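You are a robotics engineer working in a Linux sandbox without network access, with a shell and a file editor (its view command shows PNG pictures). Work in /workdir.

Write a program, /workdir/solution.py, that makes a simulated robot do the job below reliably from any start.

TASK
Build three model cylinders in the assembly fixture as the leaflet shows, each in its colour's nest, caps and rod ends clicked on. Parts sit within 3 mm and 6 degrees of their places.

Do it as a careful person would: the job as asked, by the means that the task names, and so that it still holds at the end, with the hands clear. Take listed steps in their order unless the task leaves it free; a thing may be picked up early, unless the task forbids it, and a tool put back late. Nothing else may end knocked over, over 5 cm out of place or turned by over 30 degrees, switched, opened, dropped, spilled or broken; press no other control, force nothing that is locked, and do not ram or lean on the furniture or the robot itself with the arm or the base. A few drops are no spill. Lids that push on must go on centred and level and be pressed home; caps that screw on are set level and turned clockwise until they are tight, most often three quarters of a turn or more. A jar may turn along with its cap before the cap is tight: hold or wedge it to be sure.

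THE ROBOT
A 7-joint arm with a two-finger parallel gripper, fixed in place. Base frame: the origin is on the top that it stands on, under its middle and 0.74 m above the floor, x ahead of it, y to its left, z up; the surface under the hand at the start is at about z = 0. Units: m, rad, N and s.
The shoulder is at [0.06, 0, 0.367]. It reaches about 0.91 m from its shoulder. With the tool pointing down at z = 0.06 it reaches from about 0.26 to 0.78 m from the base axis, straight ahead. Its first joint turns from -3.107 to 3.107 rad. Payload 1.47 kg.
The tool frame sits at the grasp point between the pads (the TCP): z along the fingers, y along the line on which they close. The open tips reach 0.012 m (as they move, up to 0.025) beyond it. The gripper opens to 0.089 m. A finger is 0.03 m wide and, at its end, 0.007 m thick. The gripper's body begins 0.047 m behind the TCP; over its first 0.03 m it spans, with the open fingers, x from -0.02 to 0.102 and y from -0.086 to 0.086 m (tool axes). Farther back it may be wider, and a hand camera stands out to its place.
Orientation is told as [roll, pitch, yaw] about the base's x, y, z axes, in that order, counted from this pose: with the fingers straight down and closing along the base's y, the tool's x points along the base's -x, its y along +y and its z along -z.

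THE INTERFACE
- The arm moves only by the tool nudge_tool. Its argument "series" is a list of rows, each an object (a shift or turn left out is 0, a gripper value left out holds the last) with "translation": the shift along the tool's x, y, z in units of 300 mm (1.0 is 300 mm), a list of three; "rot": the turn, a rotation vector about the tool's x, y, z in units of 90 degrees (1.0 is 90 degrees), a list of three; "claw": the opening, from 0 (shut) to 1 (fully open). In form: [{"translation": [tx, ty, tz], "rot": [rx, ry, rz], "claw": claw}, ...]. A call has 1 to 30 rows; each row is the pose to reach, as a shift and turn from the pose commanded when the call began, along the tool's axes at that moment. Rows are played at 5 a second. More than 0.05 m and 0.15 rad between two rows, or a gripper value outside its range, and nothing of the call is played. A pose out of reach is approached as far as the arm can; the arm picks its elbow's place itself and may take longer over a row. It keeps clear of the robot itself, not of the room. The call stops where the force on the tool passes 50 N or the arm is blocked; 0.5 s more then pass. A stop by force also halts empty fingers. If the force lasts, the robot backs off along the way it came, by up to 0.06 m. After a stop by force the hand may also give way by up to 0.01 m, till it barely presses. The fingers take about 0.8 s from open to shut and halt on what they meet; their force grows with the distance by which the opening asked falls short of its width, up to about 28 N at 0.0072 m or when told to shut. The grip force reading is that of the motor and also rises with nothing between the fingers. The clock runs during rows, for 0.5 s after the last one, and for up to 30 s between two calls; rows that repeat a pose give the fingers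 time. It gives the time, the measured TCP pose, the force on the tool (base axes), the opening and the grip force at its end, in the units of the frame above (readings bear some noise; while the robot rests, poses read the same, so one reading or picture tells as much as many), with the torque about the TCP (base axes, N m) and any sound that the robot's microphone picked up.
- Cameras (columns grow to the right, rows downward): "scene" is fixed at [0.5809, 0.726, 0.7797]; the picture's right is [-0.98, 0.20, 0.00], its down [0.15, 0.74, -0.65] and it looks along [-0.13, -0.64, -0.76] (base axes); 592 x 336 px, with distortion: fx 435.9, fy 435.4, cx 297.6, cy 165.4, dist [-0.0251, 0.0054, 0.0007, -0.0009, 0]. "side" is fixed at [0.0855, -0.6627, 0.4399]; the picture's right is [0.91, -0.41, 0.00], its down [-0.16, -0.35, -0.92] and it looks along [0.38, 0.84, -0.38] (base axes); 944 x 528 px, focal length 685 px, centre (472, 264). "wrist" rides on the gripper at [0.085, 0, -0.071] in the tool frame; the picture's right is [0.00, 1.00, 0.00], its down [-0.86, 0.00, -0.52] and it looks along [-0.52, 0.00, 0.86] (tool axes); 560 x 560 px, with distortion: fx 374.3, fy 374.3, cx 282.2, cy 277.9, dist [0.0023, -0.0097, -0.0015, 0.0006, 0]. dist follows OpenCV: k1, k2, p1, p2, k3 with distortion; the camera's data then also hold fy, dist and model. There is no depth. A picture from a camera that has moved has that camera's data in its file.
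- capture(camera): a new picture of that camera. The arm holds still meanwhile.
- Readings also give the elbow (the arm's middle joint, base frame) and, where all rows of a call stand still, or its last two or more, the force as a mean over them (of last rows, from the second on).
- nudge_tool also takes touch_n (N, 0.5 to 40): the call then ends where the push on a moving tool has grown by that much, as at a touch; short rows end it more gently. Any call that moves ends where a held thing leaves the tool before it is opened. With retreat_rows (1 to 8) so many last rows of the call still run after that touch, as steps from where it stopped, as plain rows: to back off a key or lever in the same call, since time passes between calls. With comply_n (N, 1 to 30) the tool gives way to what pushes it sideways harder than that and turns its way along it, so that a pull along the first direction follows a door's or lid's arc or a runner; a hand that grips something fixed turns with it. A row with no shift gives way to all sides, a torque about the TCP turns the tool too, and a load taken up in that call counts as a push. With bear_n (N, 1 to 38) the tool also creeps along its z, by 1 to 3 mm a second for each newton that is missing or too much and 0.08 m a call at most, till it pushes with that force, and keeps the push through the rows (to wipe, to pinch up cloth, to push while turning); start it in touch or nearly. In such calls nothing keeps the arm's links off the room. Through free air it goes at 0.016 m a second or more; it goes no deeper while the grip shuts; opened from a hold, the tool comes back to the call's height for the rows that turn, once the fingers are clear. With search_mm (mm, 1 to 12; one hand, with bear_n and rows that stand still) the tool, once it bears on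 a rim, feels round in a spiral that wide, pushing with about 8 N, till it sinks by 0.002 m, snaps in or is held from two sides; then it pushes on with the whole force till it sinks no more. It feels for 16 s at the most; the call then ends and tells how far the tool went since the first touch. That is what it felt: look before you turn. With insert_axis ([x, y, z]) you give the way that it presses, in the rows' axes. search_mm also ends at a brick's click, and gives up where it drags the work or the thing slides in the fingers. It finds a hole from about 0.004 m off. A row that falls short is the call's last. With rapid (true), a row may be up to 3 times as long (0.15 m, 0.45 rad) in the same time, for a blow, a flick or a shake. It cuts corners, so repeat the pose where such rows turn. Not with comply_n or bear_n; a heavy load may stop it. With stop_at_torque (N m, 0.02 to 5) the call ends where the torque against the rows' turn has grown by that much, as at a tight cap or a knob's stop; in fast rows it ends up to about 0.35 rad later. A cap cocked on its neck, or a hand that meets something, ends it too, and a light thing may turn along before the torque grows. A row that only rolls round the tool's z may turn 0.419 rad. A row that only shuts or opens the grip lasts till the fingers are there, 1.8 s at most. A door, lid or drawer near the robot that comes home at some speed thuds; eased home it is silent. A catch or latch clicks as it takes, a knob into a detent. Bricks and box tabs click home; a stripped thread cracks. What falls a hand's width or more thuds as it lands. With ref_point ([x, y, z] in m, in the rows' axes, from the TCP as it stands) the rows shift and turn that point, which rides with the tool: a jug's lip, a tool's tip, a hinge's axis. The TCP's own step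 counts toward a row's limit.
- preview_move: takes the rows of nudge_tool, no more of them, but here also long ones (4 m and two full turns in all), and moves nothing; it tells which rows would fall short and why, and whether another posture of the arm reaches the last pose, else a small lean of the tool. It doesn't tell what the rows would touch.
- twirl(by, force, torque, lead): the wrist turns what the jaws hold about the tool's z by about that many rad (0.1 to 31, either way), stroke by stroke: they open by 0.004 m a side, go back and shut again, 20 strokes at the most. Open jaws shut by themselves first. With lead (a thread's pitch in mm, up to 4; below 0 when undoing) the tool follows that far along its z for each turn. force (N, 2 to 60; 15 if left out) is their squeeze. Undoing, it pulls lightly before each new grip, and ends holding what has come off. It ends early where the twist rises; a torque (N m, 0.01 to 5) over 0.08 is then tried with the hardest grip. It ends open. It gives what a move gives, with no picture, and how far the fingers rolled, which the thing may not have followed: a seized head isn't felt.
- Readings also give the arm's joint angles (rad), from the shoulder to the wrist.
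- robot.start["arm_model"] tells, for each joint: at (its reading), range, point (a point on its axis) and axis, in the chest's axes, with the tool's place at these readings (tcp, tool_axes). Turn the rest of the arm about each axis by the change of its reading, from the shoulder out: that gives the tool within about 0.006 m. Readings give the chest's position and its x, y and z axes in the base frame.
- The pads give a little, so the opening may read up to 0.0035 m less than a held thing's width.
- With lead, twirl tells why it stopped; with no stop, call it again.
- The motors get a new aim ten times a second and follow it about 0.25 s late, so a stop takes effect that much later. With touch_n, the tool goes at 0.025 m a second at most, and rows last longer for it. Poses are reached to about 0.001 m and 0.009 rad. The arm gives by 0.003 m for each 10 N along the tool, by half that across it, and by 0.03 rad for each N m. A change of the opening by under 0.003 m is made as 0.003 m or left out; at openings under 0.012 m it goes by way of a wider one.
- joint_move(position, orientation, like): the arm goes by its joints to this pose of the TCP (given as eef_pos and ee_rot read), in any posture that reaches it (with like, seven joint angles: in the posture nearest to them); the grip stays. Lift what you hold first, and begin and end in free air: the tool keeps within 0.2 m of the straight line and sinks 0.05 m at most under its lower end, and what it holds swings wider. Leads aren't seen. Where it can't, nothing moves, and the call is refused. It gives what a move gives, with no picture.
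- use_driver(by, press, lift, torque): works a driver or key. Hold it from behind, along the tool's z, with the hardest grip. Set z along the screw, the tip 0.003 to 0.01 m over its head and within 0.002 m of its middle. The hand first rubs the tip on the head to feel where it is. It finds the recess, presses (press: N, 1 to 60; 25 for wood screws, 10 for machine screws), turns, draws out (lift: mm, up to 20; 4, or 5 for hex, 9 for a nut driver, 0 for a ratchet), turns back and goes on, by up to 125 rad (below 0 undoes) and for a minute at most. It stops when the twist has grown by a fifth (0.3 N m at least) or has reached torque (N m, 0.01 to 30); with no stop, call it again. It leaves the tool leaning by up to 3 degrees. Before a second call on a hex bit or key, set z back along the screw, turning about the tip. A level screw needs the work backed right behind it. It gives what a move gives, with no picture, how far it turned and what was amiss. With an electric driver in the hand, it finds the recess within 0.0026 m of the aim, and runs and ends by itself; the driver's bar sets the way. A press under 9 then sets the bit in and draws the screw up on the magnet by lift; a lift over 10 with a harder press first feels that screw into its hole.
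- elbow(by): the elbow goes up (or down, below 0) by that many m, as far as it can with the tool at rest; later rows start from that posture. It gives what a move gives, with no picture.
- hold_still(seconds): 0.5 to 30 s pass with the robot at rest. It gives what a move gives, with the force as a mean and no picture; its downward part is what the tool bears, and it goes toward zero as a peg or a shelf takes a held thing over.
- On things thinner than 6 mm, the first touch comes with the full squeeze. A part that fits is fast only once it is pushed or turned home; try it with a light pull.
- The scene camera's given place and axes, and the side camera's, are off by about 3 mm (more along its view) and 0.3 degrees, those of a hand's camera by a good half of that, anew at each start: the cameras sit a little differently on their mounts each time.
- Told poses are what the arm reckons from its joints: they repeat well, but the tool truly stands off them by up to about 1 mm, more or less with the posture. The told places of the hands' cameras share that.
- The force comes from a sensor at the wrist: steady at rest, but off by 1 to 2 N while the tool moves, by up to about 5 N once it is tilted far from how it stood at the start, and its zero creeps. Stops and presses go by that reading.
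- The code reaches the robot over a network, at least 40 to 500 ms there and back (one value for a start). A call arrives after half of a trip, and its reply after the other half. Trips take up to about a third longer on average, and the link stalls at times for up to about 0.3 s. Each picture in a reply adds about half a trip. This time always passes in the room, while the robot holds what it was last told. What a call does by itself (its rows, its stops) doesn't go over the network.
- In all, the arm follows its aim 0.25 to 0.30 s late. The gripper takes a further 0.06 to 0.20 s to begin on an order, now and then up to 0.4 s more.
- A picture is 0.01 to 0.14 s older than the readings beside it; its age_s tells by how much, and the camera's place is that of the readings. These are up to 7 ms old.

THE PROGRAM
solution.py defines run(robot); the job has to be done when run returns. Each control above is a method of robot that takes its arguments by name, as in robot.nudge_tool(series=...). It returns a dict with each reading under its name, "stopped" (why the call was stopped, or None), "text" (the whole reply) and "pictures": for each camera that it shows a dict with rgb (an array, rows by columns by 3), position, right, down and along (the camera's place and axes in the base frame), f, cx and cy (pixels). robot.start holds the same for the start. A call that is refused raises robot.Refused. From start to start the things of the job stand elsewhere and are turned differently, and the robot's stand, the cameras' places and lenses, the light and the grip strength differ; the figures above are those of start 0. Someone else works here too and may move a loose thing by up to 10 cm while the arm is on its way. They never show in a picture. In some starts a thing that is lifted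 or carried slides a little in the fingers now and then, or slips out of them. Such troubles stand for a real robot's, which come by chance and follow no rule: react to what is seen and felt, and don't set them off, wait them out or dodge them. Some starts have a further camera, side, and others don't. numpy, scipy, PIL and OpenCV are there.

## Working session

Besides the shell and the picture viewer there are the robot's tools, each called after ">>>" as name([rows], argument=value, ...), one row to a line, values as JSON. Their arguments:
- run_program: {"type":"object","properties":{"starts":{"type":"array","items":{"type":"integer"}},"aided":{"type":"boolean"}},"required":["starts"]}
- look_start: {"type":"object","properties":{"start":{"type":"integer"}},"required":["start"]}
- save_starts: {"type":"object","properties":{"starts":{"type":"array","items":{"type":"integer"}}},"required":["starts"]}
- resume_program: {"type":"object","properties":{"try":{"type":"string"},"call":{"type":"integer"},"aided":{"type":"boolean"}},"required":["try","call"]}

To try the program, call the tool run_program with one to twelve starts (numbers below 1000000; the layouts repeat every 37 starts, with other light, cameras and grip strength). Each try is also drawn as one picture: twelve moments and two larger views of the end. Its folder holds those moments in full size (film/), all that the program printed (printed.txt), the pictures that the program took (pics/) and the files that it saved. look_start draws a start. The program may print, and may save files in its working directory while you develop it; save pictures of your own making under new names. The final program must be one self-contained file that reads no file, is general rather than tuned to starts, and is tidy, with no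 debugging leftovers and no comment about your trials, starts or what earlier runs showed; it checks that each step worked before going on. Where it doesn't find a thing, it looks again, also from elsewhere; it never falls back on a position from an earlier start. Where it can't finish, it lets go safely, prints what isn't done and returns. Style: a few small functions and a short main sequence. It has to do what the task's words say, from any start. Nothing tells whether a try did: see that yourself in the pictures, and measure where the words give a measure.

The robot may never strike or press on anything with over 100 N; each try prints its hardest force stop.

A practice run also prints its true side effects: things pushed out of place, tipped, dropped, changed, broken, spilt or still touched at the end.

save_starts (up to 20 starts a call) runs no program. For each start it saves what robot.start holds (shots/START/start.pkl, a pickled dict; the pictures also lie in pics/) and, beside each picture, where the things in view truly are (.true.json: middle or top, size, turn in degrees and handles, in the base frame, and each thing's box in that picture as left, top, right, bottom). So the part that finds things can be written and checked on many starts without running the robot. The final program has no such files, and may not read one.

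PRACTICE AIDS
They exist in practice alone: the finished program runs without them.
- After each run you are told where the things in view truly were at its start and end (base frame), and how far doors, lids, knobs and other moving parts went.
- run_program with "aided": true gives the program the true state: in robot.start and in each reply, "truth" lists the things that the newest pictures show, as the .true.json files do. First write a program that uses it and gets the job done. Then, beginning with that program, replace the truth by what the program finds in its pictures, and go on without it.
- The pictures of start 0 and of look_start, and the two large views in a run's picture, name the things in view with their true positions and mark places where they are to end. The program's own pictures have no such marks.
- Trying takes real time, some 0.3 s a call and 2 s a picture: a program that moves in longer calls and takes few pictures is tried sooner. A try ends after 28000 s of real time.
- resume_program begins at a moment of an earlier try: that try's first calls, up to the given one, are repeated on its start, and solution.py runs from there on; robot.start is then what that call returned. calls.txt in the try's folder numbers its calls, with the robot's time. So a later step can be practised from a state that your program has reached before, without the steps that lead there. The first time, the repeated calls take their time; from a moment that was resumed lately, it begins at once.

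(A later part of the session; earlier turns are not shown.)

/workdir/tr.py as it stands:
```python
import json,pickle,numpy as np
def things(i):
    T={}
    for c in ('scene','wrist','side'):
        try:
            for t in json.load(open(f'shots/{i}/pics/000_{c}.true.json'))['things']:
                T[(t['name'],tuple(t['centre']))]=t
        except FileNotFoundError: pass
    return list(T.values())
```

View /workdir/runs/002_start10/pics/000_side.png

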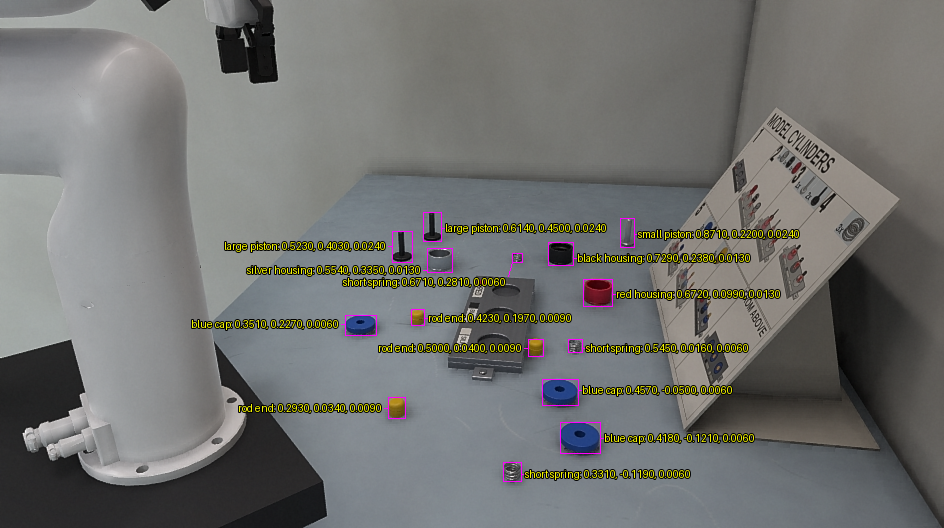

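```bash
cd /workdir; python3 -c "
from tr import *
import cv2
print([t for t in things(9) if t['name'] not in ('rod end','blue cap')])
print(things(18))
ims=[cv2.imread(f'shots/{i}/pics/000_{c}.png') for i in (18,2) for c in ('scene','side')]
ims=[cv2.resize(i,(944,528)) for i in ims]
cv2.imwrite('pics/l.png',np.vstack([np.hstack(ims[:2]),np.hstack(ims[2:])]))
"
```

```text
[{'name': 'red housing', 'centre': [0.568, -0.019, 0.013], 'size': [0.04, 0.04, 0.025], 'yaw': -111.0, 'tilt': 0, 'foot_top_z': [0.0, 0.025], 'box': [431, 275, 457, 301]}, {'name': 'large piston', 'centre': [0.538, 0.362, 0.024], 'size': [0.033, 0.033, 0.048], 'yaw': 34.0, 'tilt': 0, 'foot_top_z': [0.0, 0.048], 'box': [396, 415, 428, 466]}, {'name': 'short spring', 'centre': [0.623, 0.171, 0.006], 'size': [0.017, 0.016, 0.011], 'yaw': 57.0, 'tilt': 0, 'foot_top_z': [0.0, 0.011], 'box': [371, 347, 384, 360]}, {'name': 'black housing', 'centre': [0.649, 0.371, 0.013], 'size': [0.04, 0.04, 0.025], 'yaw': -57.0, 'tilt': 0, 'foot_top_z': [0.0, 0.025], 'box': [284, 421, 325, 464]}, {'name': 'small piston', 'centre': [0.669, 0.057, 0.024], 'size': [0.025, 0.025, 0.048], 'yaw': 108.0, 'tilt': 0, 'foot_top_z': [0.0, 0.048], 'box': [357, 283, 375, 318]}, {'name': 'short spring', 'centre': [0.782, 0.141, 0.006], 'size': [0.017, 0.016, 0.011], 'yaw': -141.0, 'tilt': 0, 'foot_top_z': [0.0, 0.011], 'box': [261, 328, 275, 340]}, {'name': 'silver housing', 'centre': [0.683, 0.249, 0.013], 'size': [0.04, 0.04, 0.025], 'yaw': -111.0, 'tilt': 0, 'foot_top_z': [0.0, 0.025], 'box': [294, 360, 330, 395]}, {'name': 'large piston', 'centre': [0.761, 0.225, 0.024], 'size': [0.033, 0.033, 0.048], 'yaw': -130.0, 'tilt': 0, 'foot_top_z': [0.0, 0.048], 'box': [245, 336, 272, 378]}, {'name': 'short spring', 'centre': [0.214, -0.204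, 0.006], 'size': [0.017, 0.016, 0.011], 'yaw': -93.0, 'tilt': 0, 'foot_top_z': [0.0, 0.011], 'box': [663, 253, 674, 262]}, {'name': 'pressure gauge', 'centre': [0.1, -0.298, 0.026], 'size': [0.04, 0.04, 0.039], 'yaw': -135.0, 'tilt': 0, 'foot_top_z': [0.007, 0.046], 'box': [717, 216, 742, 237]}]
[{'name': 'red housing', 'centre': [0.391, -0.377, 0.013], 'size': [0.04, 0.04, 0.025], 'yaw': 157.0, 'tilt': 0, 'foot_top_z': [0.0, 0.025], 'box': [543, 263, 570, 288]}, {'name': 'large piston', 'centre': [0.649, -0.281, 0.024], 'size': [0.033, 0.033, 0.048], 'yaw': 15.0, 'tilt': 0, 'foot_top_z': [0.0, 0.048], 'box': [486, 191, 503, 218]}, {'name': 'short spring', 'centre': [0.656, -0.375, 0.006], 'size': [0.017, 0.016, 0.011], 'yaw': -138.0, 'tilt': 0, 'foot_top_z': [0.0, 0.011], 'box': [539, 207, 547, 215]}, {'name': 'black housing', 'centre': [0.38, -0.056, 0.013], 'size': [0.04, 0.04, 0.025], 'yaw': -124.0, 'tilt': 0, 'foot_top_z': [0.0, 0.025], 'box': [342, 264, 369, 289]}, {'name': 'small piston', 'centre': [0.318, -0.142, 0.024], 'size': [0.025, 0.025, 0.048], 'yaw': 36.0, 'tilt': 0, 'foot_top_z': [0.0, 0.048], 'box': [397, 276, 413, 309]}, {'name': 'short spring', 'centre': [0.594, -0.275, 0.006], 'size': [0.017, 0.016, 0.011], 'yaw': -123.0, 'tilt': 0, 'foot_top_z': [0.0, 0.011], 'box': [487, 220, 496, 228]}, {'name': 'silver housing', 'centre': [0.534, -0.167, 0.013], 'size': [0.04, 0.04, 0.025], 'yaw': -128.0, 'tilt': 0, 'foot_top_z': [0.0, 0.025], 'box': [421, 223, 443, 245]}, {'name': 'large piston', 'centre': [0.226, -0.297, 0.024], 'size': [0.033, 0.033, 0.048], 'yaw': -156.0, 'tilt': 0, 'foot_top_z': [0.0, 0.048], 'box': [497, 311, 521, 348]}, {'name': 'short spring', 'centre': [0.361, -0.322, 0.006], 'size': [0.017, 0.016, 0.011], 'yaw': 10.0, 'tilt': 0, 'foot_top_z':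 [0.0, 0.011], 'box': [517, 283, 528, 294]}, {'name': 'blue cap', 'centre': [0.141, -0.366, 0.006], 'size': [0.04, 0.04, 0.011], 'yaw': -121.0, 'tilt': 0, 'foot_top_z': [0.0, 0.011], 'box': [549, 365, 581, 389]}, {'name': 'rod end', 'centre': [0.151, 0.011, 0.009], 'size': [0.018, 0.018, 0.017], 'yaw': -28.0, 'tilt': 0, 'foot_top_z': [0.0, 0.017]}, {'name': 'blue cap', 'centre': [0.106, -0.224, 0.006], 'size': [0.04, 0.04, 0.011], 'yaw': 126.0, 'tilt': 0, 'foot_top_z': [0.0, 0.011], 'box': [436, 381, 469, 406]}, {'name': 'rod end', 'centre': [0.193, -0.035, 0.009], 'size': [0.018, 0.018, 0.017], 'yaw': 23.0, 'tilt': 0, 'foot_top_z': [0.0, 0.017]}, {'name': 'blue cap', 'centre': [0.003, -0.4, 0.006], 'size': [0.04, 0.04, 0.011], 'yaw': 35.0, 'tilt': 0, 'foot_top_z': [0.0, 0.011], 'box': [589, 442, 627, 473]}, {'name': 'rod end', 'centre': [0.318, -0.283, 0.009], 'size': [0.018, 0.018, 0.017], 'yaw': -75.0, 'tilt': 0, 'foot_top_z': [0.0, 0.017], 'box': [492, 294, 504, 309]}]
```

View /workdir/pics/l.png

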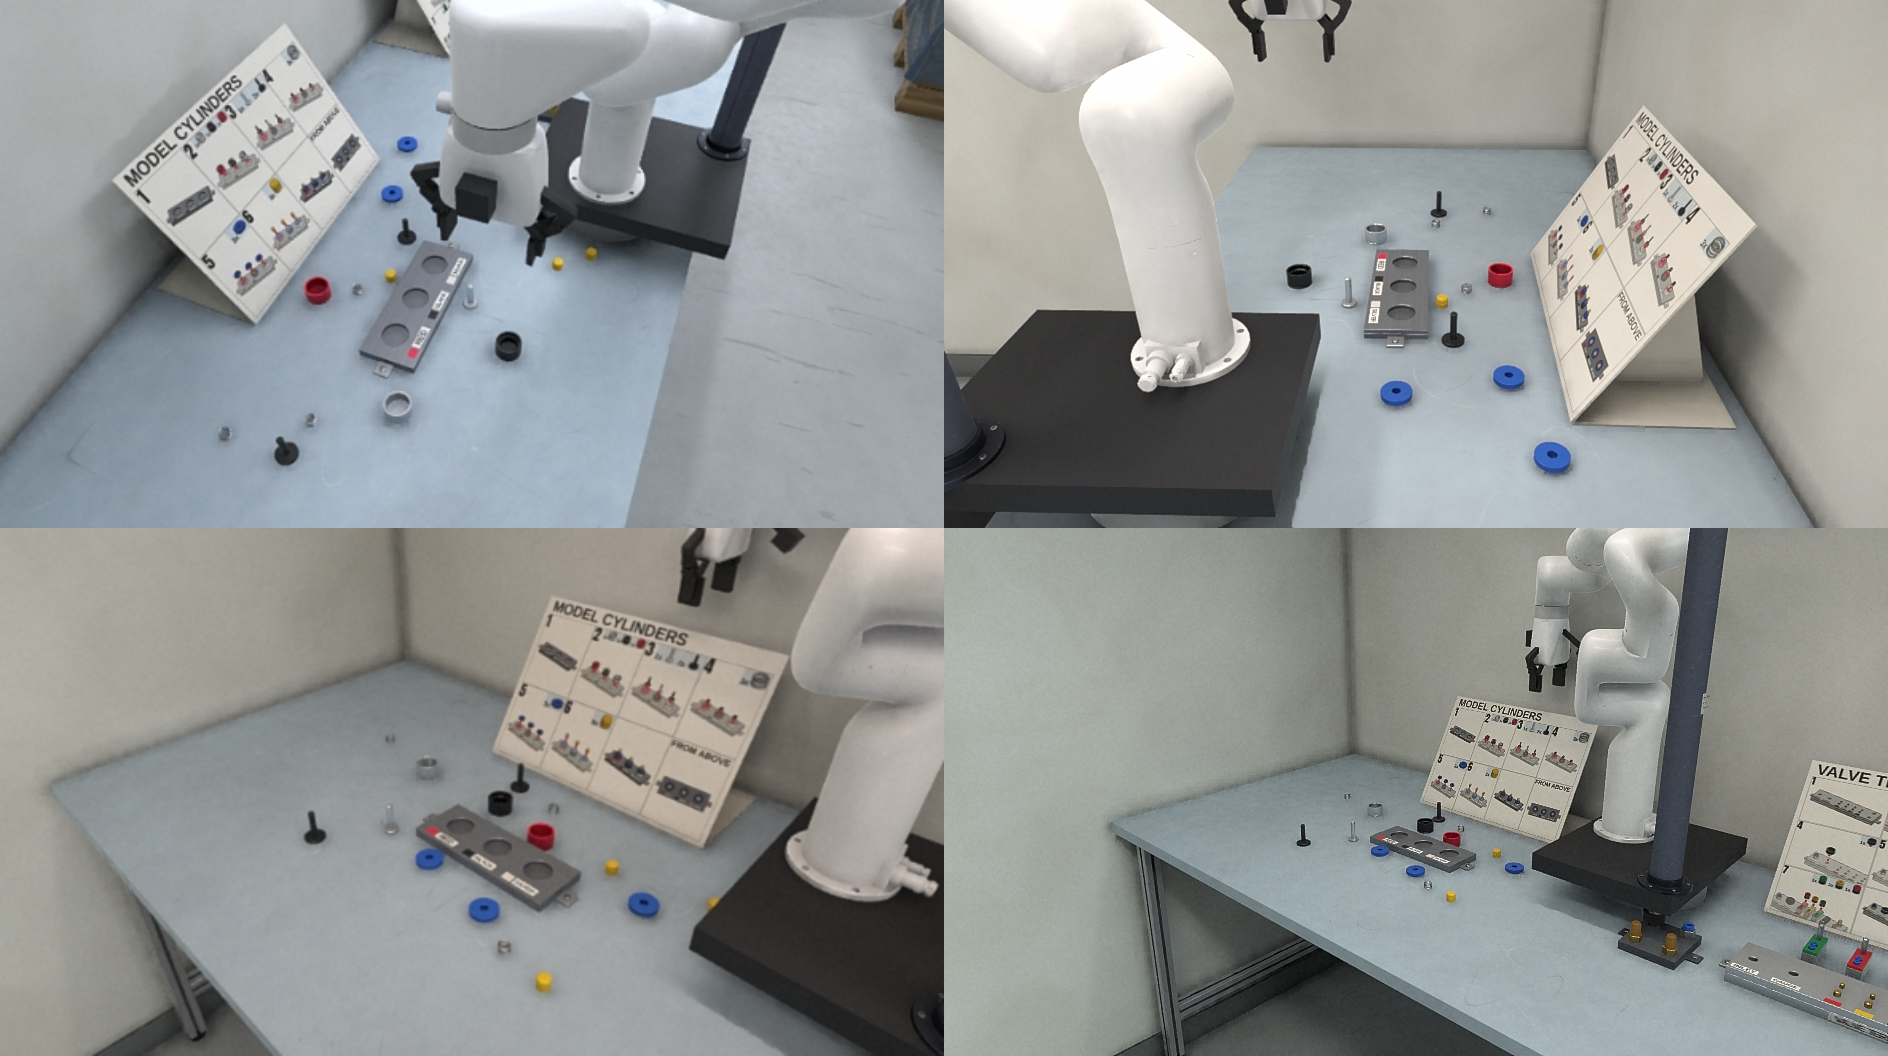

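```bash
cd /workdir; cat > base.py <<'E'
import time
import numpy as np
from scipy.spatial.transform import Rotation as Rot, Slerp
DOWN=np.diag([-1.,1,-1])
def pose_of(r): return np.array(r['eef_pos']), Rot.from_euler('xyz',r['ee_rot']).as_matrix()@DOWN
def tool(yaw,tilt=0):
    return Rot.from_euler('z',yaw).as_matrix()@DOWN@Rot.from_euler('y',tilt).as_matrix()
class Arm:
    def __init__(s,robot):
        s.r=robot; s.last=robot.start; s.p,s.R=pose_of(robot.start)
    def rows(s,p,R,claw=None,step=0.045,turn=0.14):
        d=s.R.T@(np.array(p)-s.p); rv=Rot.from_matrix(s.R.T@R).as_rotvec()
        n=int(max(1,np.ceil(np.linalg.norm(d)/step),np.ceil(np.linalg.norm(rv)/turn)))
        rows=[dict(translation=list(d*k/n/0.3),rot=list(rv*k/n/(np.pi/2))) for k in range(1,n+1)]
        if claw is not None:
            for r in rows: r['claw']=claw
        return rows
    def go(s,p,R=None,claw=None,step=0.045,hold=1,**kw):
        R=s.R if R is None else R
        rows=s.rows(p,R,claw,step); rows+=[rows[-1]]*hold
        t=time.time()
        s.last=s.r.nudge_tool(series=rows,**kw); s.dt=time.time()-t
        s.p,s.R=pose_of(s.last)
        return s.last
E
cat base.py > solution.py; cat >> solution.py <<'E'
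def run(robot):
    a=Arm(robot)
    print(robot.start.keys()); print(robot.start.get('truth'))
    print([m for m in dir(robot) if not m.startswith('_')])
    r=a.go([0.42,0.15,0.33],tool(0)); print(a.dt,r['text'],r.keys(),list(r['pictures']))
    t=time.time(); r=robot.capture(camera='wrist'); print(time.time()-t,r['text'],r.keys()); print(r.get('truth'))
    for xy in ([0.528,0.289],[0.613,0.243],[0.57,0.09],[0.505,0.017],[0.448,-0.071],[0.353,0.224],[0.41,0.202],[0.45,0.14]):
        r=a.go([xy[0]-0.01,xy[1],0.08],tool(0)); print(a.dt,r['eef_pos'],r['ee_rot'],r['stopped'],r['clock'])
        r=robot.capture(camera='wrist')
    r=a.go([0.45,0.1,0.25],tool(-np.pi/4)); r=robot.capture(camera='wrist')
    r=robot.preview_move(series=a.rows([0.9,0,0.05],tool(0),step=0.1)); print(r)
    r=robot.preview_move(series=a.rows([0.17,0,0.05],tool(0),step=0.05)); print(r)
E
```

```text
(no output)
```

>>> run_program(starts=[0], aided=true)

```text
start 0: the program ran to its end; ended at 21 s after 22 calls; force stops 0; side effects: none; picture: runs/003_start0/film.png
truly, at the start (base frame, m): red housing middle [0.704, 0.234, 0.013], turned -140.0 degrees; large piston middle [0.358, 0.404, 0.024], turned -178.0 degrees; short spring middle [0.233, -0.001, 0.006], turned -58.0 degrees; black housing middle [0.528, 0.289, 0.013], turned -172.0 degrees; small piston middle [0.41, 0.202, 0.024], turned 101.0 degrees; short spring middle [0.755, 0.185, 0.006], turned -48.0 degrees; silver housing middle [0.57, 0.09, 0.013], turned -150.0 degrees; large piston middle [0.613, 0.243, 0.024], turned 103.0 degrees; short spring middle [0.353, 0.224, 0.006], turned -114.0 degrees; blue cap middle [0.505, 0.017, 0.006], turned -101.0 degrees; rod end middle [0.155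, -0.121, 0.009], turned -47.0 degrees; blue cap middle [0.346, -0.039, 0.006], turned 166.0 degrees; rod end middle [0.448, -0.071, 0.009], turned 144.0 degrees; blue cap middle [0.388, -0.137, 0.006], turned -88.0 degrees; rod end middle [0.296, 0.081, 0.009], turned 173.0 degrees
truly, at the end (base frame, m): red housing middle [0.704, 0.234, 0.013], turned -140.0 degrees; large piston middle [0.358, 0.404, 0.024], turned -178.0 degrees; short spring middle [0.233, -0.001, 0.006], turned -58.0 degrees; black housing middle [0.528, 0.289, 0.013], turned -172.0 degrees; small piston middle [0.41, 0.202, 0.024], turned 101.0 degrees; short spring middle [0.755, 0.185, 0.006], turned -48.0 degrees; silver housing middle [0.57, 0.09, 0.013], turned -150.0 degrees; large piston middle [0.613, 0.243, 0.024], turned 103.0 degrees; short spring middle [0.353, 0.224, 0.006], turned -114.0 degrees; blue cap middle [0.505, 0.017, 0.006], turned -101.0 degrees; rod end middle [0.155, -0.121, 0.009], turned -47.0 degrees; blue cap middle [0.346, -0.039, 0.006], turned 166.0 degrees; rod end middle [0.448, -0.071, 0.009], turned 144.0 degrees; blue cap middle [0.388, -0.137, 0.006], turned -88.0 degrees; rod end middle [0.296, 0.081, 0.009], turned 173.0 degrees; leaflet middle [0.662, -0.096, 0.133], turned -135.0 degrees
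7 rad; no clear posture reaches the last pose from here)", 'would fall short': "row 7, 8 (row 7: the arm would meet the robot's body; short by 0.043 m and 0.087 rad; no clear posture reaches the last pose from here)", 'truth': [{'name': 'red housing', 'centre': [0.704, 0.234, 0.013], 'size': [0.04, 0.04, 0.025], 'yaw': -140.0, 'tilt': 0, 'foot_top_z': [0.0, 0.025]}, {'name': 'large piston', 'centre': [0.358, 0.404, 0.024], 'size': [0.033, 0.033, 0.048], 'yaw': -178.0, 'tilt': 0, 'foot_top_z': [0.0, 0.048]}, {'name': 'short spring', 'centre': [0.233, -0.001, 0.006], 'size': [0.017, 0.016, 0.011], 'yaw': -58.0, 'tilt': 0, 'foot_top_z': [0.0, 0.011]}, {'name': 'black housing', 'centre': [0.528, 0.289, 0.013], 'size': [0.04, 0.04, 0.025], 'yaw': -172.0, 'tilt': 0, 'foot_top_z': [0.0, 0.025]}, {'name': 'small piston', 'centre': [0.41, 0.202, 0.024], 'size': [0.025, 0.025, 0.048], 'yaw': 101.0, 'tilt': 0, 'foot_top_z': [0.0, 0.048]}, {'name': 'short spring', 'centre': [0.755, 0.185, 0.006], 'size': [0.017, 0.016, 0.011], 'yaw': -48.0, 'tilt': 0, 'foot_top_z': [0.0, 0.011]}, {'name': 'silver housing', 'centre': [0.57, 0.09, 0.013], 'size': [0.04, 0.04, 0.025], 'yaw': -150.0, 'tilt': 0, 'foot_top_z': [0.0, 0.025]}, {'name': 'large piston', 'centre': [0.613, 0.243, 0.024], 'size': [0.033, 0.033, 0.048], 'yaw': 103.0, 'tilt': 0, 'foot_top_z': [0.0, 0.048]}, {'name': 'short spring', 'centre': [0.353, 0.224, 0.006], 'size': [0.017, 0.016, 0.011], 'yaw': -114.0, 'tilt': 0, 'foot_top_z': [0.0, 0.011]}, {'name': 'blue cap', 'centre': [0.505, 0.017, 0.006], 'size': [0.04, 0.04, 0.011], 'yaw': -101.0, 'tilt': 0, 'foot_top_z': [0.0, 0.011]}, {'name': 'rod end', 'centre': [0.155, -0.121, 0.009], 'size': [0.018, 0.018, 0.017], 'yaw': -47.0, 'tilt': 0, 'foot_top_z': [0.0, 0.017]}, {'name': 'blue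 cap', 'centre': [0.346, -0.039, 0.006], 'size': [0.04, 0.04, 0.011], 'yaw': 166.0, 'tilt': 0, 'foot_top_z': [0.0, 0.011]}, {'name': 'rod end', 'centre': [0.448, -0.071, 0.009], 'size': [0.018, 0.018, 0.017], 'yaw': 144.0, 'tilt': 0, 'foot_top_z': [0.0, 0.017]}, {'name': 'blue cap', 'centre': [0.388, -0.137, 0.006], 'size': [0.04, 0.04, 0.011], 'yaw': -88.0, 'tilt': 0, 'foot_top_z': [0.0, 0.011]}, {'name': 'rod end', 'centre': [0.296, 0.081, 0.009], 'size': [0.018, 0.018, 0.017], 'yaw': 173.0, 'tilt': 0, 'foot_top_z': [0.0, 0.017]}, {'name': 'leaflet', 'centre': [0.662, -0.096, 0.133], 'size': [0.42, 0.193, 0.265], 'yaw': -135.0, 'tilt': 0, 'foot_top_z': [0.0, 0.265]}], 'pictures': {}}
```

```bash
cd /workdir; cut -c1-900 runs/003_start0/printed.txt; ls runs/003_start0 runs/003_start0/pics; cat runs/003_start0/calls.txt | cut -c1-200
```

```text
dict_keys(['stopped', 'text', 'clock', 'eef_pos', 'ee_rot', 'ft_force', 'ft_torque', 'gripper_width', 'grasp_force', 'joint angles', 'elbow', 'chest position', 'chest axes', 'truth', 'pictures', 'arm_model'])
[{'name': 'red housing', 'centre': [0.704, 0.234, 0.013], 'size': [0.04, 0.04, 0.025], 'yaw': -140.0, 'tilt': 0, 'foot_top_z': [0.0, 0.025]}, {'name': 'large piston', 'centre': [0.358, 0.404, 0.024], 'size': [0.033, 0.033, 0.048], 'yaw': -178.0, 'tilt': 0, 'foot_top_z': [0.0, 0.048]}, {'name': 'short spring', 'centre': [0.233, -0.001, 0.006], 'size': [0.017, 0.016, 0.011], 'yaw': -58.0, 'tilt': 0, 'foot_top_z': [0.0, 0.011]}, {'name': 'black housing', 'centre': [0.528, 0.289, 0.013], 'size': [0.04, 0.04, 0.025], 'yaw': -172.0, 'tilt': 0, 'foot_top_z': [0.0, 0.025]}, {'name': 'small piston', 'centre': [0.41, 0.202, 0.024], 'size': [0.025, 0.025, 0.048], 'yaw': 101.0, 'tilt': 0, 'foot_top_z': [0.0, 0.048]}, {'name': 'short spring',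 'centre': [0.755, 0.185, 0.006], 'size': [0.017, 0.016, 0.011], 'yaw': -48.0, 'tilt': 0, 'foot_top_z': [0.0, 0.011]}, {'name': 'silver housing', 'centre': [0.57
['Refused', 'start']
0.9502706527709961 clock: 1.7
eef_pos: [0.4196, 0.1501, 0.3301]
ee_rot: [0.002, 0.0, 0.0]
ft_force: [0.0, 0.1, -0.3]
ft_torque: [-0.02, 0.0, 0.01]
gripper_width: 0.0888
grasp_force: 0.1
joint angles: [0.445, -0.267, -0.047, 2.309, -0.012, 1.1, -2.737]
elbow: [0.0371, -0.014, 0.6631]
joints allow a turn about the tool's z of: [6.283, -0.349]
chest position: [0.0001, 0.0001, 0.367]
chest axes: [[1.0, -0.0001, 0.0], [0.0001, 1.0, 0.0], [0.0, 0.0, 1.0]] dict_keys(['stopped', 'text', 'clock', 'eef_pos', 'ee_rot', 'ft_force', 'ft_torque', 'gripper_width', 'grasp_force', 'joint angles', 'elbow', "joints allow a turn about the tool's z of", 'chest position', 'chest axes', 'truth', 'pictures']) []
1.1721980571746826 taken dict_keys(['stopped', 'text', 'taken', 'truth', 'pictures'])
[{'name': 'red housing', 'centre': [0.704, 0.234, 0.013], 'size': [0.04, 0.04, 0.025], 'yaw': -140.0, 'tilt': 0, 'foot_top_z': [0.0, 0.025]}, {'name': 'large piston', 'centre': [0.358, 0.404, 0.024], 'size': [0.033, 0.033, 0.048], 'yaw': -178.0, 'tilt': 0, 'foot_top_z': [0.0, 0.048]}, {'name': 'short spring', 'centre': [0.233, -0.001, 0.006], 'size': [0.017, 0.016, 0.011], 'yaw': -58.0, 'tilt': 0, 'foot_top_z': [0.0, 0.011]}, {'name': 'black housing', 'centre': [0.528, 0.289, 0.013], 'size': [0.04, 0.04, 0.025], 'yaw': -172.0, 'tilt': 0, 'foot_top_z': [0.0, 0.025]}, {'name': 'small piston', 'centre': [0.41, 0.202, 0.024], 'size': [0.025, 0.025, 0.048], 'yaw': 101.0, 'tilt': 0, 'foot_top_z': [0.0, 0.048]}, {'name': 'short spring', 'centre': [0.755, 0.185, 0.006], 'size': [0.017, 0.016, 0.011], 'yaw': -48.0, 'tilt': 0, 'foot_top_z':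 [0.0, 0.011]}, {'name': 'silver housing', 'centre': [0.57
1.2270665168762207 [0.5181, 0.2886, 0.0791] [-0.002, 0.002, 0.0] None 4.3
0.9404065608978271 [0.6037, 0.2424, 0.0808] [0.0, 0.0, 0.0] None 6.4
1.0674891471862793 [0.559, 0.0905, 0.0798] [0.0, 0.0, 0.0] None 8.4
0.932964563369751 [0.4955, 0.0167, 0.0796] [0.0, 0.0, 0.0] None 10.3
0.9039096832275391 [0.4376, -0.0708, 0.0799] [0.0, 0.0, 0.0] None 12.1
1.5910027027130127 [0.3431, 0.2244, 0.0804] [0.0, 0.0, 0.0] None 14.7
0.8973913192749023 [0.4005, 0.2009, 0.0798] [0.0, 0.002, 0.0] None 16.4
0.9491772651672363 [0.4401, 0.1408, 0.0798] [0.0, 0.0, 0.0] None 18.1
{'stopped': None, 'text': 'would fall short: row 5, 6 (row 5: the arm is stretched; short by 0.046 m and 0.07 rad; no clear posture reaches the last pose from here)', 'would fall short': 'row 5, 6 (row 5: the arm is stretched; short by 0.046 m and 0.07 rad; no clear posture reaches the last pose from here)', 'truth': [{'name': 'red housing', 'centre': [0.704, 0.234, 0.013], 'size': [0.04, 0.04, 0.025], 'yaw': -140.0, 'tilt': 0, 'foot_top_z': [0.0, 0.025]}, {'name': 'large piston', 'centre': [0.358, 0.404, 0.024], 'size': [0.033, 0.033, 0.048], 'yaw': -178.0, 'tilt': 0, 'foot_top_z': [0.0, 0.048]}, {'name': 'short spring', 'centre': [0.233, -0.001, 0.006], 'size': [0.017, 0.016, 0.011], 'yaw': -58.0, 'tilt': 0, 'foot_top_z': [0.0, 0.011]}, {'name': 'black housing', 'centre': [0.528, 0.289, 0.013], 'size': [0.04, 0.04, 0.025], 'yaw': -172.0, 'tilt': 0, 'foot_top_z': [0.0, 0.025]}, {'name':
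{'stopped': None, 'text': "would fall short: row 7, 8 (row 7: the arm would meet the robot's body; short by 0.043 m and 0.087 rad; no clear posture reaches the last pose from here)", 'would fall short': "row 7, 8 (row 7: the arm would meet the robot's body; short by 0.043 m and 0.087 rad; no clear posture reaches the last pose from here)", 'truth': [{'name': 'red housing', 'centre': [0.704, 0.234, 0.013], 'size': [0.04, 0.04, 0.025], 'yaw': -140.0, 'tilt': 0, 'foot_top_z': [0.0, 0.025]}, {'name': 'large piston', 'centre': [0.358, 0.404, 0.024], 'size': [0.033, 0.033, 0.048], 'yaw': -178.0, 'tilt': 0, 'foot_top_z': [0.0, 0.048]}, {'name': 'short spring', 'centre': [0.233, -0.001, 0.006], 'size': [0.017, 0.016, 0.011], 'yaw': -58.0, 'tilt': 0, 'foot_top_z': [0.0, 0.011]}, {'name': 'black housing', 'centre': [0.528, 0.289, 0.013], 'size': [0.04, 0.04, 0.025], 'yaw': -172.0, 'tilt': 0, 'foot
runs/003_start0:
calls.txt
film
film.png
pics
printed.txt
solution.py

runs/003_start0/pics:
000_scene.json
000_scene.png
000_side.json
000_side.png
000_wrist.json
000_wrist.png
002_wrist.json
002_wrist.png
004_wrist.json
004_wrist.png
007_wrist.json
007_wrist.png
009_wrist.json
009_wrist.png
011_wrist.json
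011_wrist.png
014_wrist.json
014_wrist.png
016_wrist.json
016_wrist.png
018_wrist.json
018_wrist.png
021_wrist.json
021_wrist.png
023_wrist.json
023_wrist.png
1 1.7 s nudge_tool
2 1.9 s capture
3 4.3 s nudge_tool
4 4.6 s capture
5 6.4 s nudge_tool
6 6.6 s capture
7 8.4 s nudge_tool
8 8.6 s capture
9 10.3 s nudge_tool
10 10.4 s capture
11 12.1 s nudge_tool
12 12.3 s capture
13 14.7 s nudge_tool
14 14.9 s capture
15 16.4 s nudge_tool
16 16.6 s capture
17 18.1 s nudge_tool
18 18.2 s capture
19 20.5 s nudge_tool
20 20.7 s capture
21 21.0 s preview_move
22 21.1 s preview_move
```

```bash
cd /workdir; cat > mont.py <<'E'
import sys,cv2,numpy as np
def mont(files,n,out='pics/l.png',sc=1.0,crop=None):
    ims=[cv2.imread(f) if isinstance(f,str) else f for f in files]
    if crop: ims=[i[crop[1]:crop[3],crop[0]:crop[2]] for i in ims]
    ims=[cv2.resize(i,None,fx=sc,fy=sc,interpolation=cv2.INTER_AREA if sc<1 else cv2.INTER_CUBIC) for i in ims]
    h=max(i.shape[0] for i in ims);w=max(i.shape[1] for i in ims)
    ims=[cv2.copyMakeBorder(i,0,h-i.shape[0],0,w-i.shape[1],0) for i in ims]
    while len(ims)%n: ims.append(ims[0]*0)
    cv2.imwrite(out,np.vstack([np.hstack(ims[r:r+n]) for r in range(0,len(ims),n)]))
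if __name__=='__main__':
    mont(sys.argv[3:],int(sys.argv[1]),sc=float(sys.argv[2]))
E
python3 mont.py 3 1 $(ls runs/003_start0/pics/*wrist.png | tail -9)
```

```text
(no output)
```

View /workdir/pics/l.png

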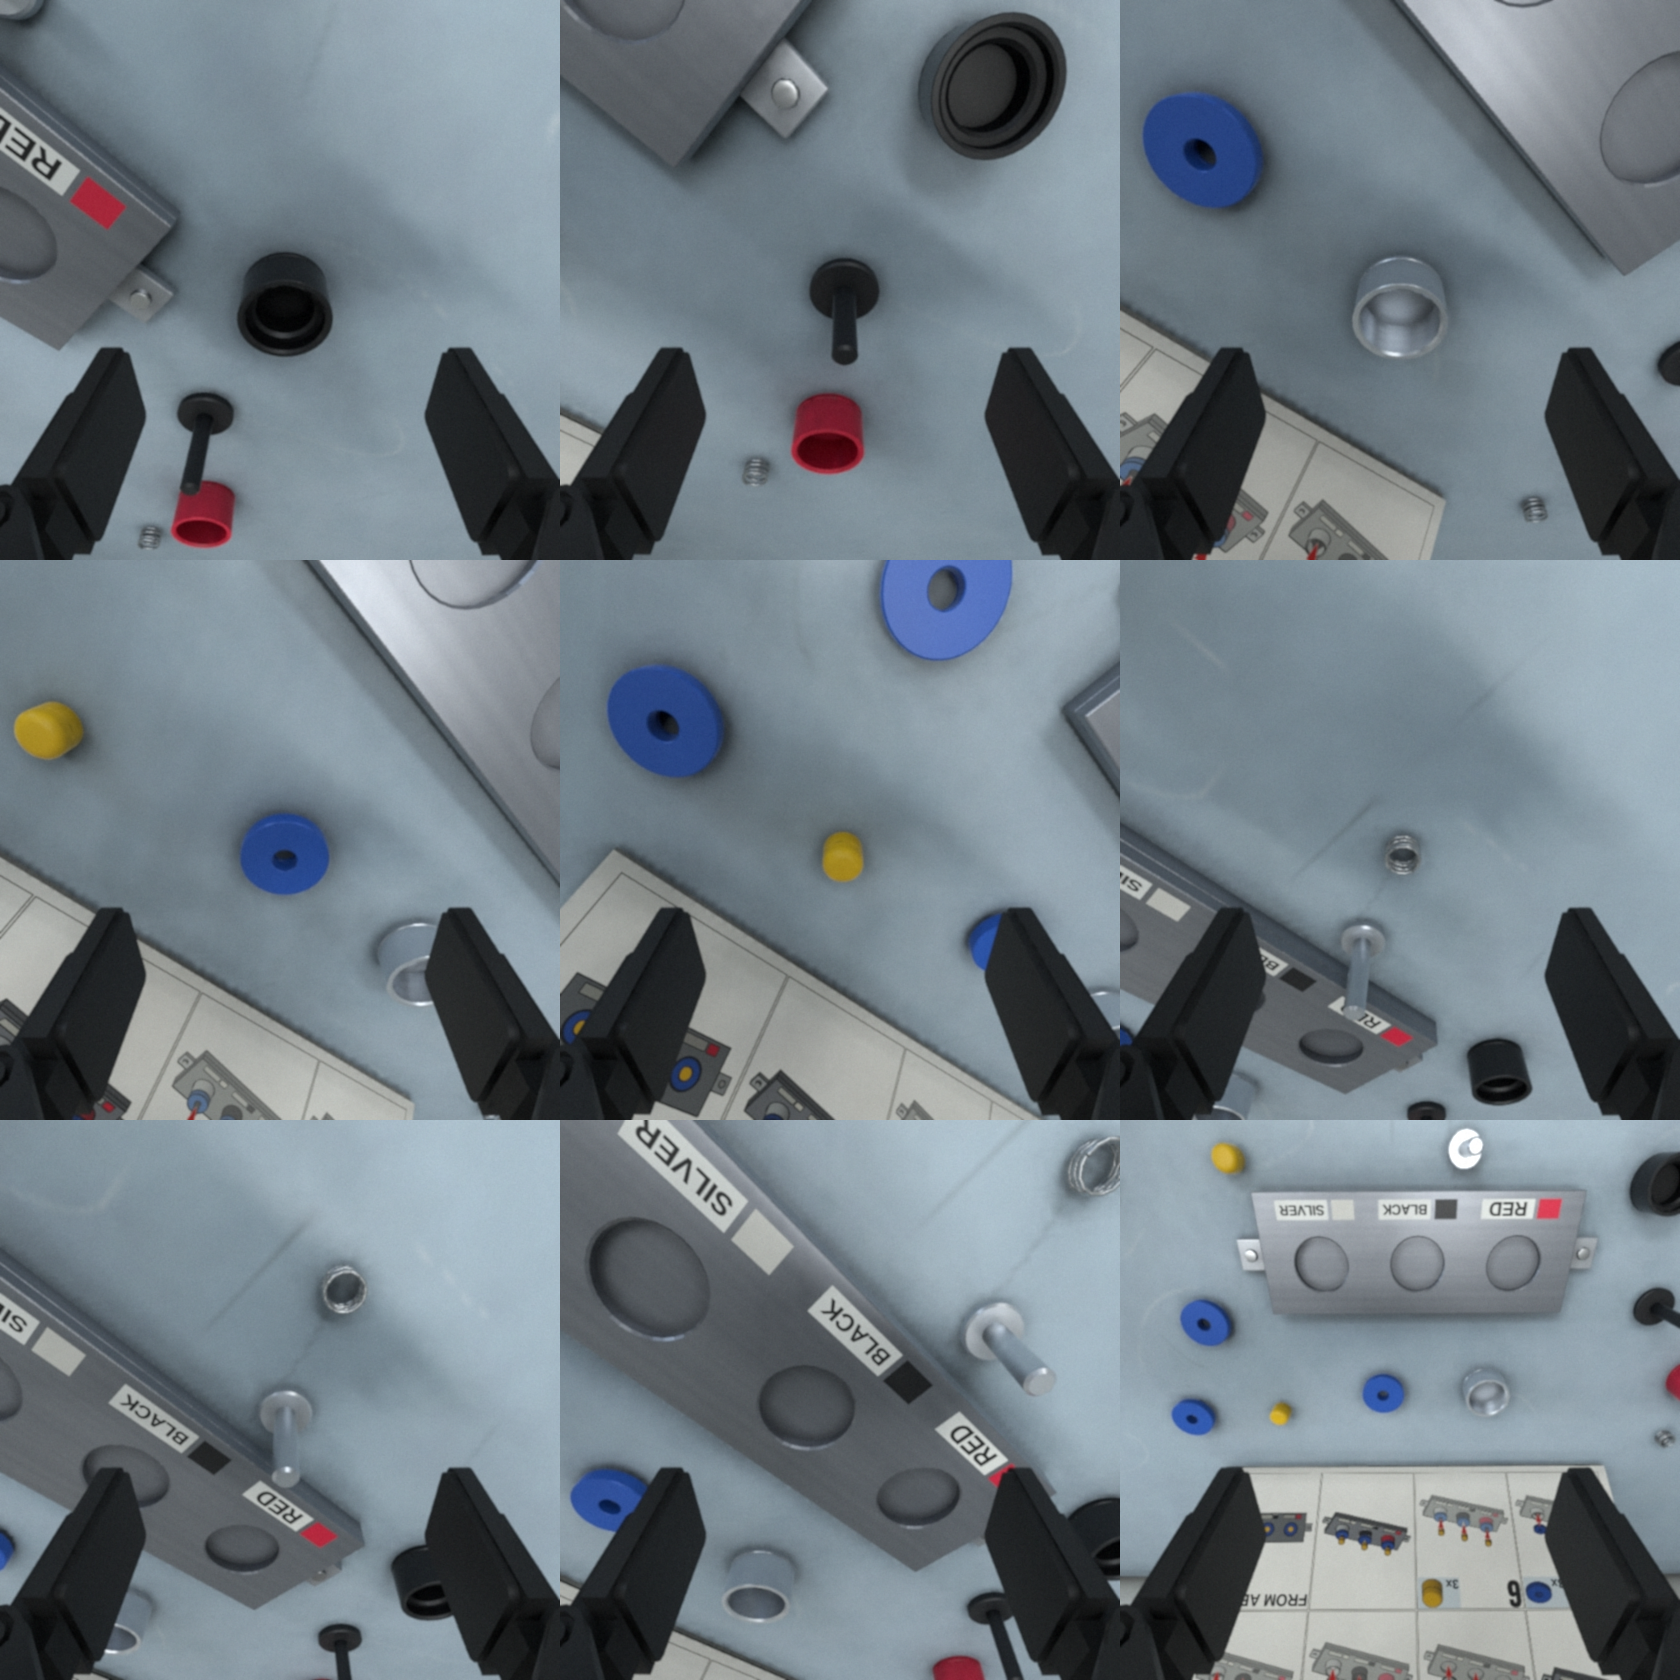

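```bash
cd /workdir
cat > cam.py <<'E'
import json,cv2,numpy as np
def load(f):
    c=json.load(open(f.replace('.png','.json'))); c['rgb']=cv2.imread(f)[:,:,::-1].copy(); return c
def K(c): return np.array([[c['f'],0,c['cx']],[0,c.get('fy',c['f']),c['cy']],[0,0,1]])
def Rm(c):
    u,_,v=np.linalg.svd(np.array([c['right'],c['down'],c['along']])); return u@v
def proj(c,P):
    P=np.asarray(P,float); q=(P-np.array(c['position']))@Rm(c).T
    x,y=q[...,0]/q[...,2],q[...,1]/q[...,2]; k1,k2,p1,p2,k3=c.get('dist',[0]*5)
    r=x*x+y*y; g=1+r*(k1+r*k2)
    return np.stack([c['f']*(x*g+2*p1*x*y+p2*(r+2*x*x))+c['cx'],c.get('fy',c['f'])*(y*g+p1*(r+2*y*y)+2*p2*x*y)+c['cy']],-1)
def back(c,uv,z):
    n=cv2.undistortPoints(np.array(uv,float).reshape(-1,1,2),K(c),np.array(c.get('dist',[0]*5),float)).reshape(-1,2)
    d=np.c_[n,np.ones(len(n))]@Rm(c); p=np.array(c['position'])
    return p+d*((z-p[2])/d[:,2])[:,None]
def rect(c,o,ex,ey,nx,ny):
    u,v=np.meshgrid(np.arange(nx)-nx//2,np.arange(ny)-ny//2)
    m=proj(c,np.array(o)+u[...,None]*np.array(ex)+v[...,None]*np.array(ey)).astype(np.float32)
    return cv2.remap(c['rgb'][:,:,::-1],m[...,0],m[...,1],cv2.INTER_CUBIC)
E
cat base.py > solution.py; cat >> solution.py <<'E'
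def run(robot):
    a=Arm(robot)
    def cap(tag):
        robot.capture(camera='wrist'); print(tag,a.last['eef_pos'],a.last['ee_rot'],a.last['stopped'])
    a.go([0.5,0.2,0.12],tool(0))
    for n,xy,z in (('blk',[0.528,0.289],0.06),('pis',[0.613,0.243],0.075),('sil',[0.57,0.09],0.06),('spr',[0.353,0.224],0.04),('sp',[0.41,0.202],0.075),('cap',[0.346,-0.039],0.04),('end',[0.296,0.081],0.04)):
        a.go([a.p[0],a.p[1],0.09]); a.go([xy[0]+0.07,xy[1],0.09]); a.go([xy[0]+0.07,xy[1],z]); cap(n)
    # finger length against the opening
    a.go([a.p[0],a.p[1],0.09]); a.go([0.42,0.33,0.09])
    for c in (1,0.8,0.6,0.45,0.3,0.2,0.11,0):
        a.go([0.42,0.33,0.035],tool(0),claw=c,hold=5); w=a.last['gripper_width']; f0=a.last['ft_force']
        if c in (0.45,0.2,0.11,0): cap('f')
        r=a.go([0.42,0.33,0.0],step=0.002,touch_n=2,hold=0); print(c,w,r['eef_pos'],r['ft_force'],f0,r['stopped'],r['clock'])
    print(r['text'])
    a.go([0.42,0.33,0.15],claw=1)
    a.go([0.36,0.1,0.25],tool(np.pi/2)); a.go([0.36,0.0,0.25],tool(np.pi*0.98)); cap('base')
    robot.capture(camera='side'); robot.capture(camera='scene')
    a.go([0.3,0.0,0.1],tool(np.pi*0.98)); cap('base')
    robot.capture(camera='side'); robot.capture(camera='scene')
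E
```

```text
(no output)
```

>>> run_program(starts=[0])

```text
start 0: the program ran to its end; ended at 83 s after 61 calls; force stops 0; side effects: none; picture: runs/004_start0/film.png
truly, at the start (base frame, m): red housing middle [0.704, 0.234, 0.013], turned -140.0 degrees; large piston middle [0.358, 0.404, 0.024], turned -178.0 degrees; short spring middle [0.233, -0.001, 0.006], turned -58.0 degrees; black housing middle [0.528, 0.289, 0.013], turned -172.0 degrees; small piston middle [0.41, 0.202, 0.024], turned 101.0 degrees; short spring middle [0.755, 0.185, 0.006], turned -48.0 degrees; silver housing middle [0.57, 0.09, 0.013], turned -150.0 degrees; large piston middle [0.613, 0.243, 0.024], turned 103.0 degrees; short spring middle [0.353, 0.224, 0.006], turned -114.0 degrees; blue cap middle [0.505, 0.017, 0.006], turned -101.0 degrees; rod end middle [0.155, -0.121, 0.009], turned -47.0 degrees; blue cap middle [0.346, -0.039, 0.006], turned 166.0 degrees; rod end middle [0.448, -0.071, 0.009], turned 144.0 degrees; blue cap middle [0.388, -0.137, 0.006], turned -88.0 degrees; rod end middle [0.296, 0.081, 0.009], turned 173.0 degrees
truly, at the end (base frame, m): red housing middle [0.704, 0.234, 0.013], turned -140.0 degrees; large piston middle [0.358, 0.404, 0.024], turned -178.0 degrees; short spring middle [0.233, -0.001, 0.006], turned -58.0 degrees; black housing middle [0.469, 0.357, 0.013], turned -165.0 degrees; small piston middle [0.41, 0.202, 0.024], turned 101.0 degrees; short spring middle [0.755, 0.185, 0.006], turned -48.0 degrees; silver housing middle [0.57, 0.09, 0.013], turned -150.0 degrees; large piston middle [0.613, 0.244, 0.024], turned 102.0 degrees; short spring middle [0.353, 0.224, 0.006],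 turned -114.0 degrees; blue cap middle [0.505, 0.017, 0.006], turned -101.0 degrees; rod end middle [0.155, -0.121, 0.009], turned -47.0 degrees; blue cap middle [0.346, -0.039, 0.006], turned 166.0 degrees; rod end middle [0.448, -0.071, 0.009], turned 144.0 degrees; blue cap middle [0.388, -0.137, 0.006], turned -88.0 degrees; rod end middle [0.296, 0.081, 0.009], turned 173.0 degrees; leaflet middle [0.662, -0.096, 0.133], turned -135.0 degrees
 line, as far along as the tool got 42.8
0.8 0.0707 [0.4205, 0.3298, 0.0182] [0.2, -0.4, 0.2] [-0.1, -0.1, -0.2] stopped in row 10: the force on the tool changed by as much as was asked; the commanded pose now lies on the row's line, as far along as the tool got 47.5
0.6 0.0528 [0.4201, 0.3305, 0.0221] [-0.2, 0.0, 0.5] [-0.1, -0.2, -0.1] stopped in row 9: the force on the tool changed by as much as was asked; the commanded pose now lies on the row's line, as far along as the tool got 52.0
f [0.4193, 0.3292, 0.0349] [0.0, 0.0, 0.0] None
0.45 0.04 [0.4203, 0.3304, 0.0241] [-0.3, -0.4, 0.3] [-0.1, -0.2, 0.0] stopped in row 8: the force on the tool changed by as much as was asked; the commanded pose now lies on the row's line, as far along as the tool got 56.7
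0.3 0.0269 [0.4201, 0.3304, 0.0247] [-0.2, -0.2, 0.1] [0.0, -0.2, -0.2] stopped in row 8: the force on the tool changed by as much as was asked; the commanded pose now lies on the row's line, as far along as the tool got 60.8
f [0.4191, 0.3292, 0.0352] [0.0, 0.0, 0.0] None
0.2 0.0179 [0.4199, 0.3295, 0.025] [-0.1, -0.1, 0.1] [-0.1, -0.2, -0.3] stopped in row 7: the force on the tool changed by as much as was asked; the commanded pose now lies on the row's line, as far along as the tool got 65.3
f [0.4196, 0.3303, 0.0347] [0.0, 0.0, 0.0] None
0.11 0.0099 [0.4198, 0.3302, 0.0248] [-0.2, -0.2, 0.4] [-0.2, -0.2, -0.3] stopped in row 7: the force on the tool changed by as much as was asked; the commanded pose now lies on the row's line, as far along as the tool got 69.7
f [0.4201, 0.3295, 0.0351] [0.0, 0.0, 0.0] None
0 0.0 [0.4205, 0.3302, 0.0242] [-0.3, -0.3, 0.5] [0.0, -0.2, -0.2] stopped in row 8: the force on the tool changed by as much as was asked; the commanded pose now lies on the row's line, as far along as the tool got 74.1
clock: 74.1
eef_pos: [0.4205, 0.3302, 0.0242]
ee_rot: [0.0, 0.0, 0.0]
ft_force: [-0.3, -0.3, 0.5]
ft_torque: [0.02, 0.03, 0.0]
gripper_width: 0.0
grasp_force: 22.3
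joint angles: [0.25, 0.744, 0.445, 2.082, -0.705, 0.466, -1.904]
elbow: [0.281, 0.0799, 0.5501]
joints allow a turn about the tool's z of: [6.109, -1.396]
chest position: [0.0001, 0.0001, 0.367]
chest axes: [[1.0, 0.0, 0.0], [0.0, 1.0, 0.0], [0.0, 0.0, 1.0]]
stopped in row 8: the force on the tool changed by as much as was asked; the commanded pose now lies on the row's line, as far along as the tool got
base [0.3658, 0.1273, 0.2398] [-0.002, 0.007, 1.392] None
base [0.3647, 0.1272, 0.2399] [-0.002, 0.007, 1.392] None
```

```bash
cd /workdir
ls runs/004_start0/pics | grep png | tr '\n' ' '; python3 -c "
from cam import *;from mont import mont;import glob
F=sorted(glob.glob('runs/004_start0/pics/*wrist.png'))[1:]
L=[('blk',[0.528,0.289],0.025),('pis',[0.613,0.243],0.048),('sil',[0.57,0.09],0.025),('spr',[0.353,0.224],0.011),('sp',[0.41,0.202],0.048),('cap',[0.346,-0.039],0.011),('end',[0.296,0.081],0.017)]
ims=[rect(load(f),[*xy,z],[0,1/7000,0],[1/7000,0,0],350,350) for f,(n,xy,z) in zip(F,L)]
ims.append(cv2.imread(F[9])[210:,105:455])
mont(ims,4)
"
```

```text
000_scene.png 000_side.png 000_wrist.png 006_wrist.png 010_wrist.png 015_wrist.png 020_wrist.png 025_wrist.png 030_wrist.png 034_wrist.png 047_wrist.png 054_wrist.png 057_wrist.png 061_wrist.png 067_wrist.png 068_side.png 069_scene.png 071_wrist.png 072_side.png 073_scene.png 
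```

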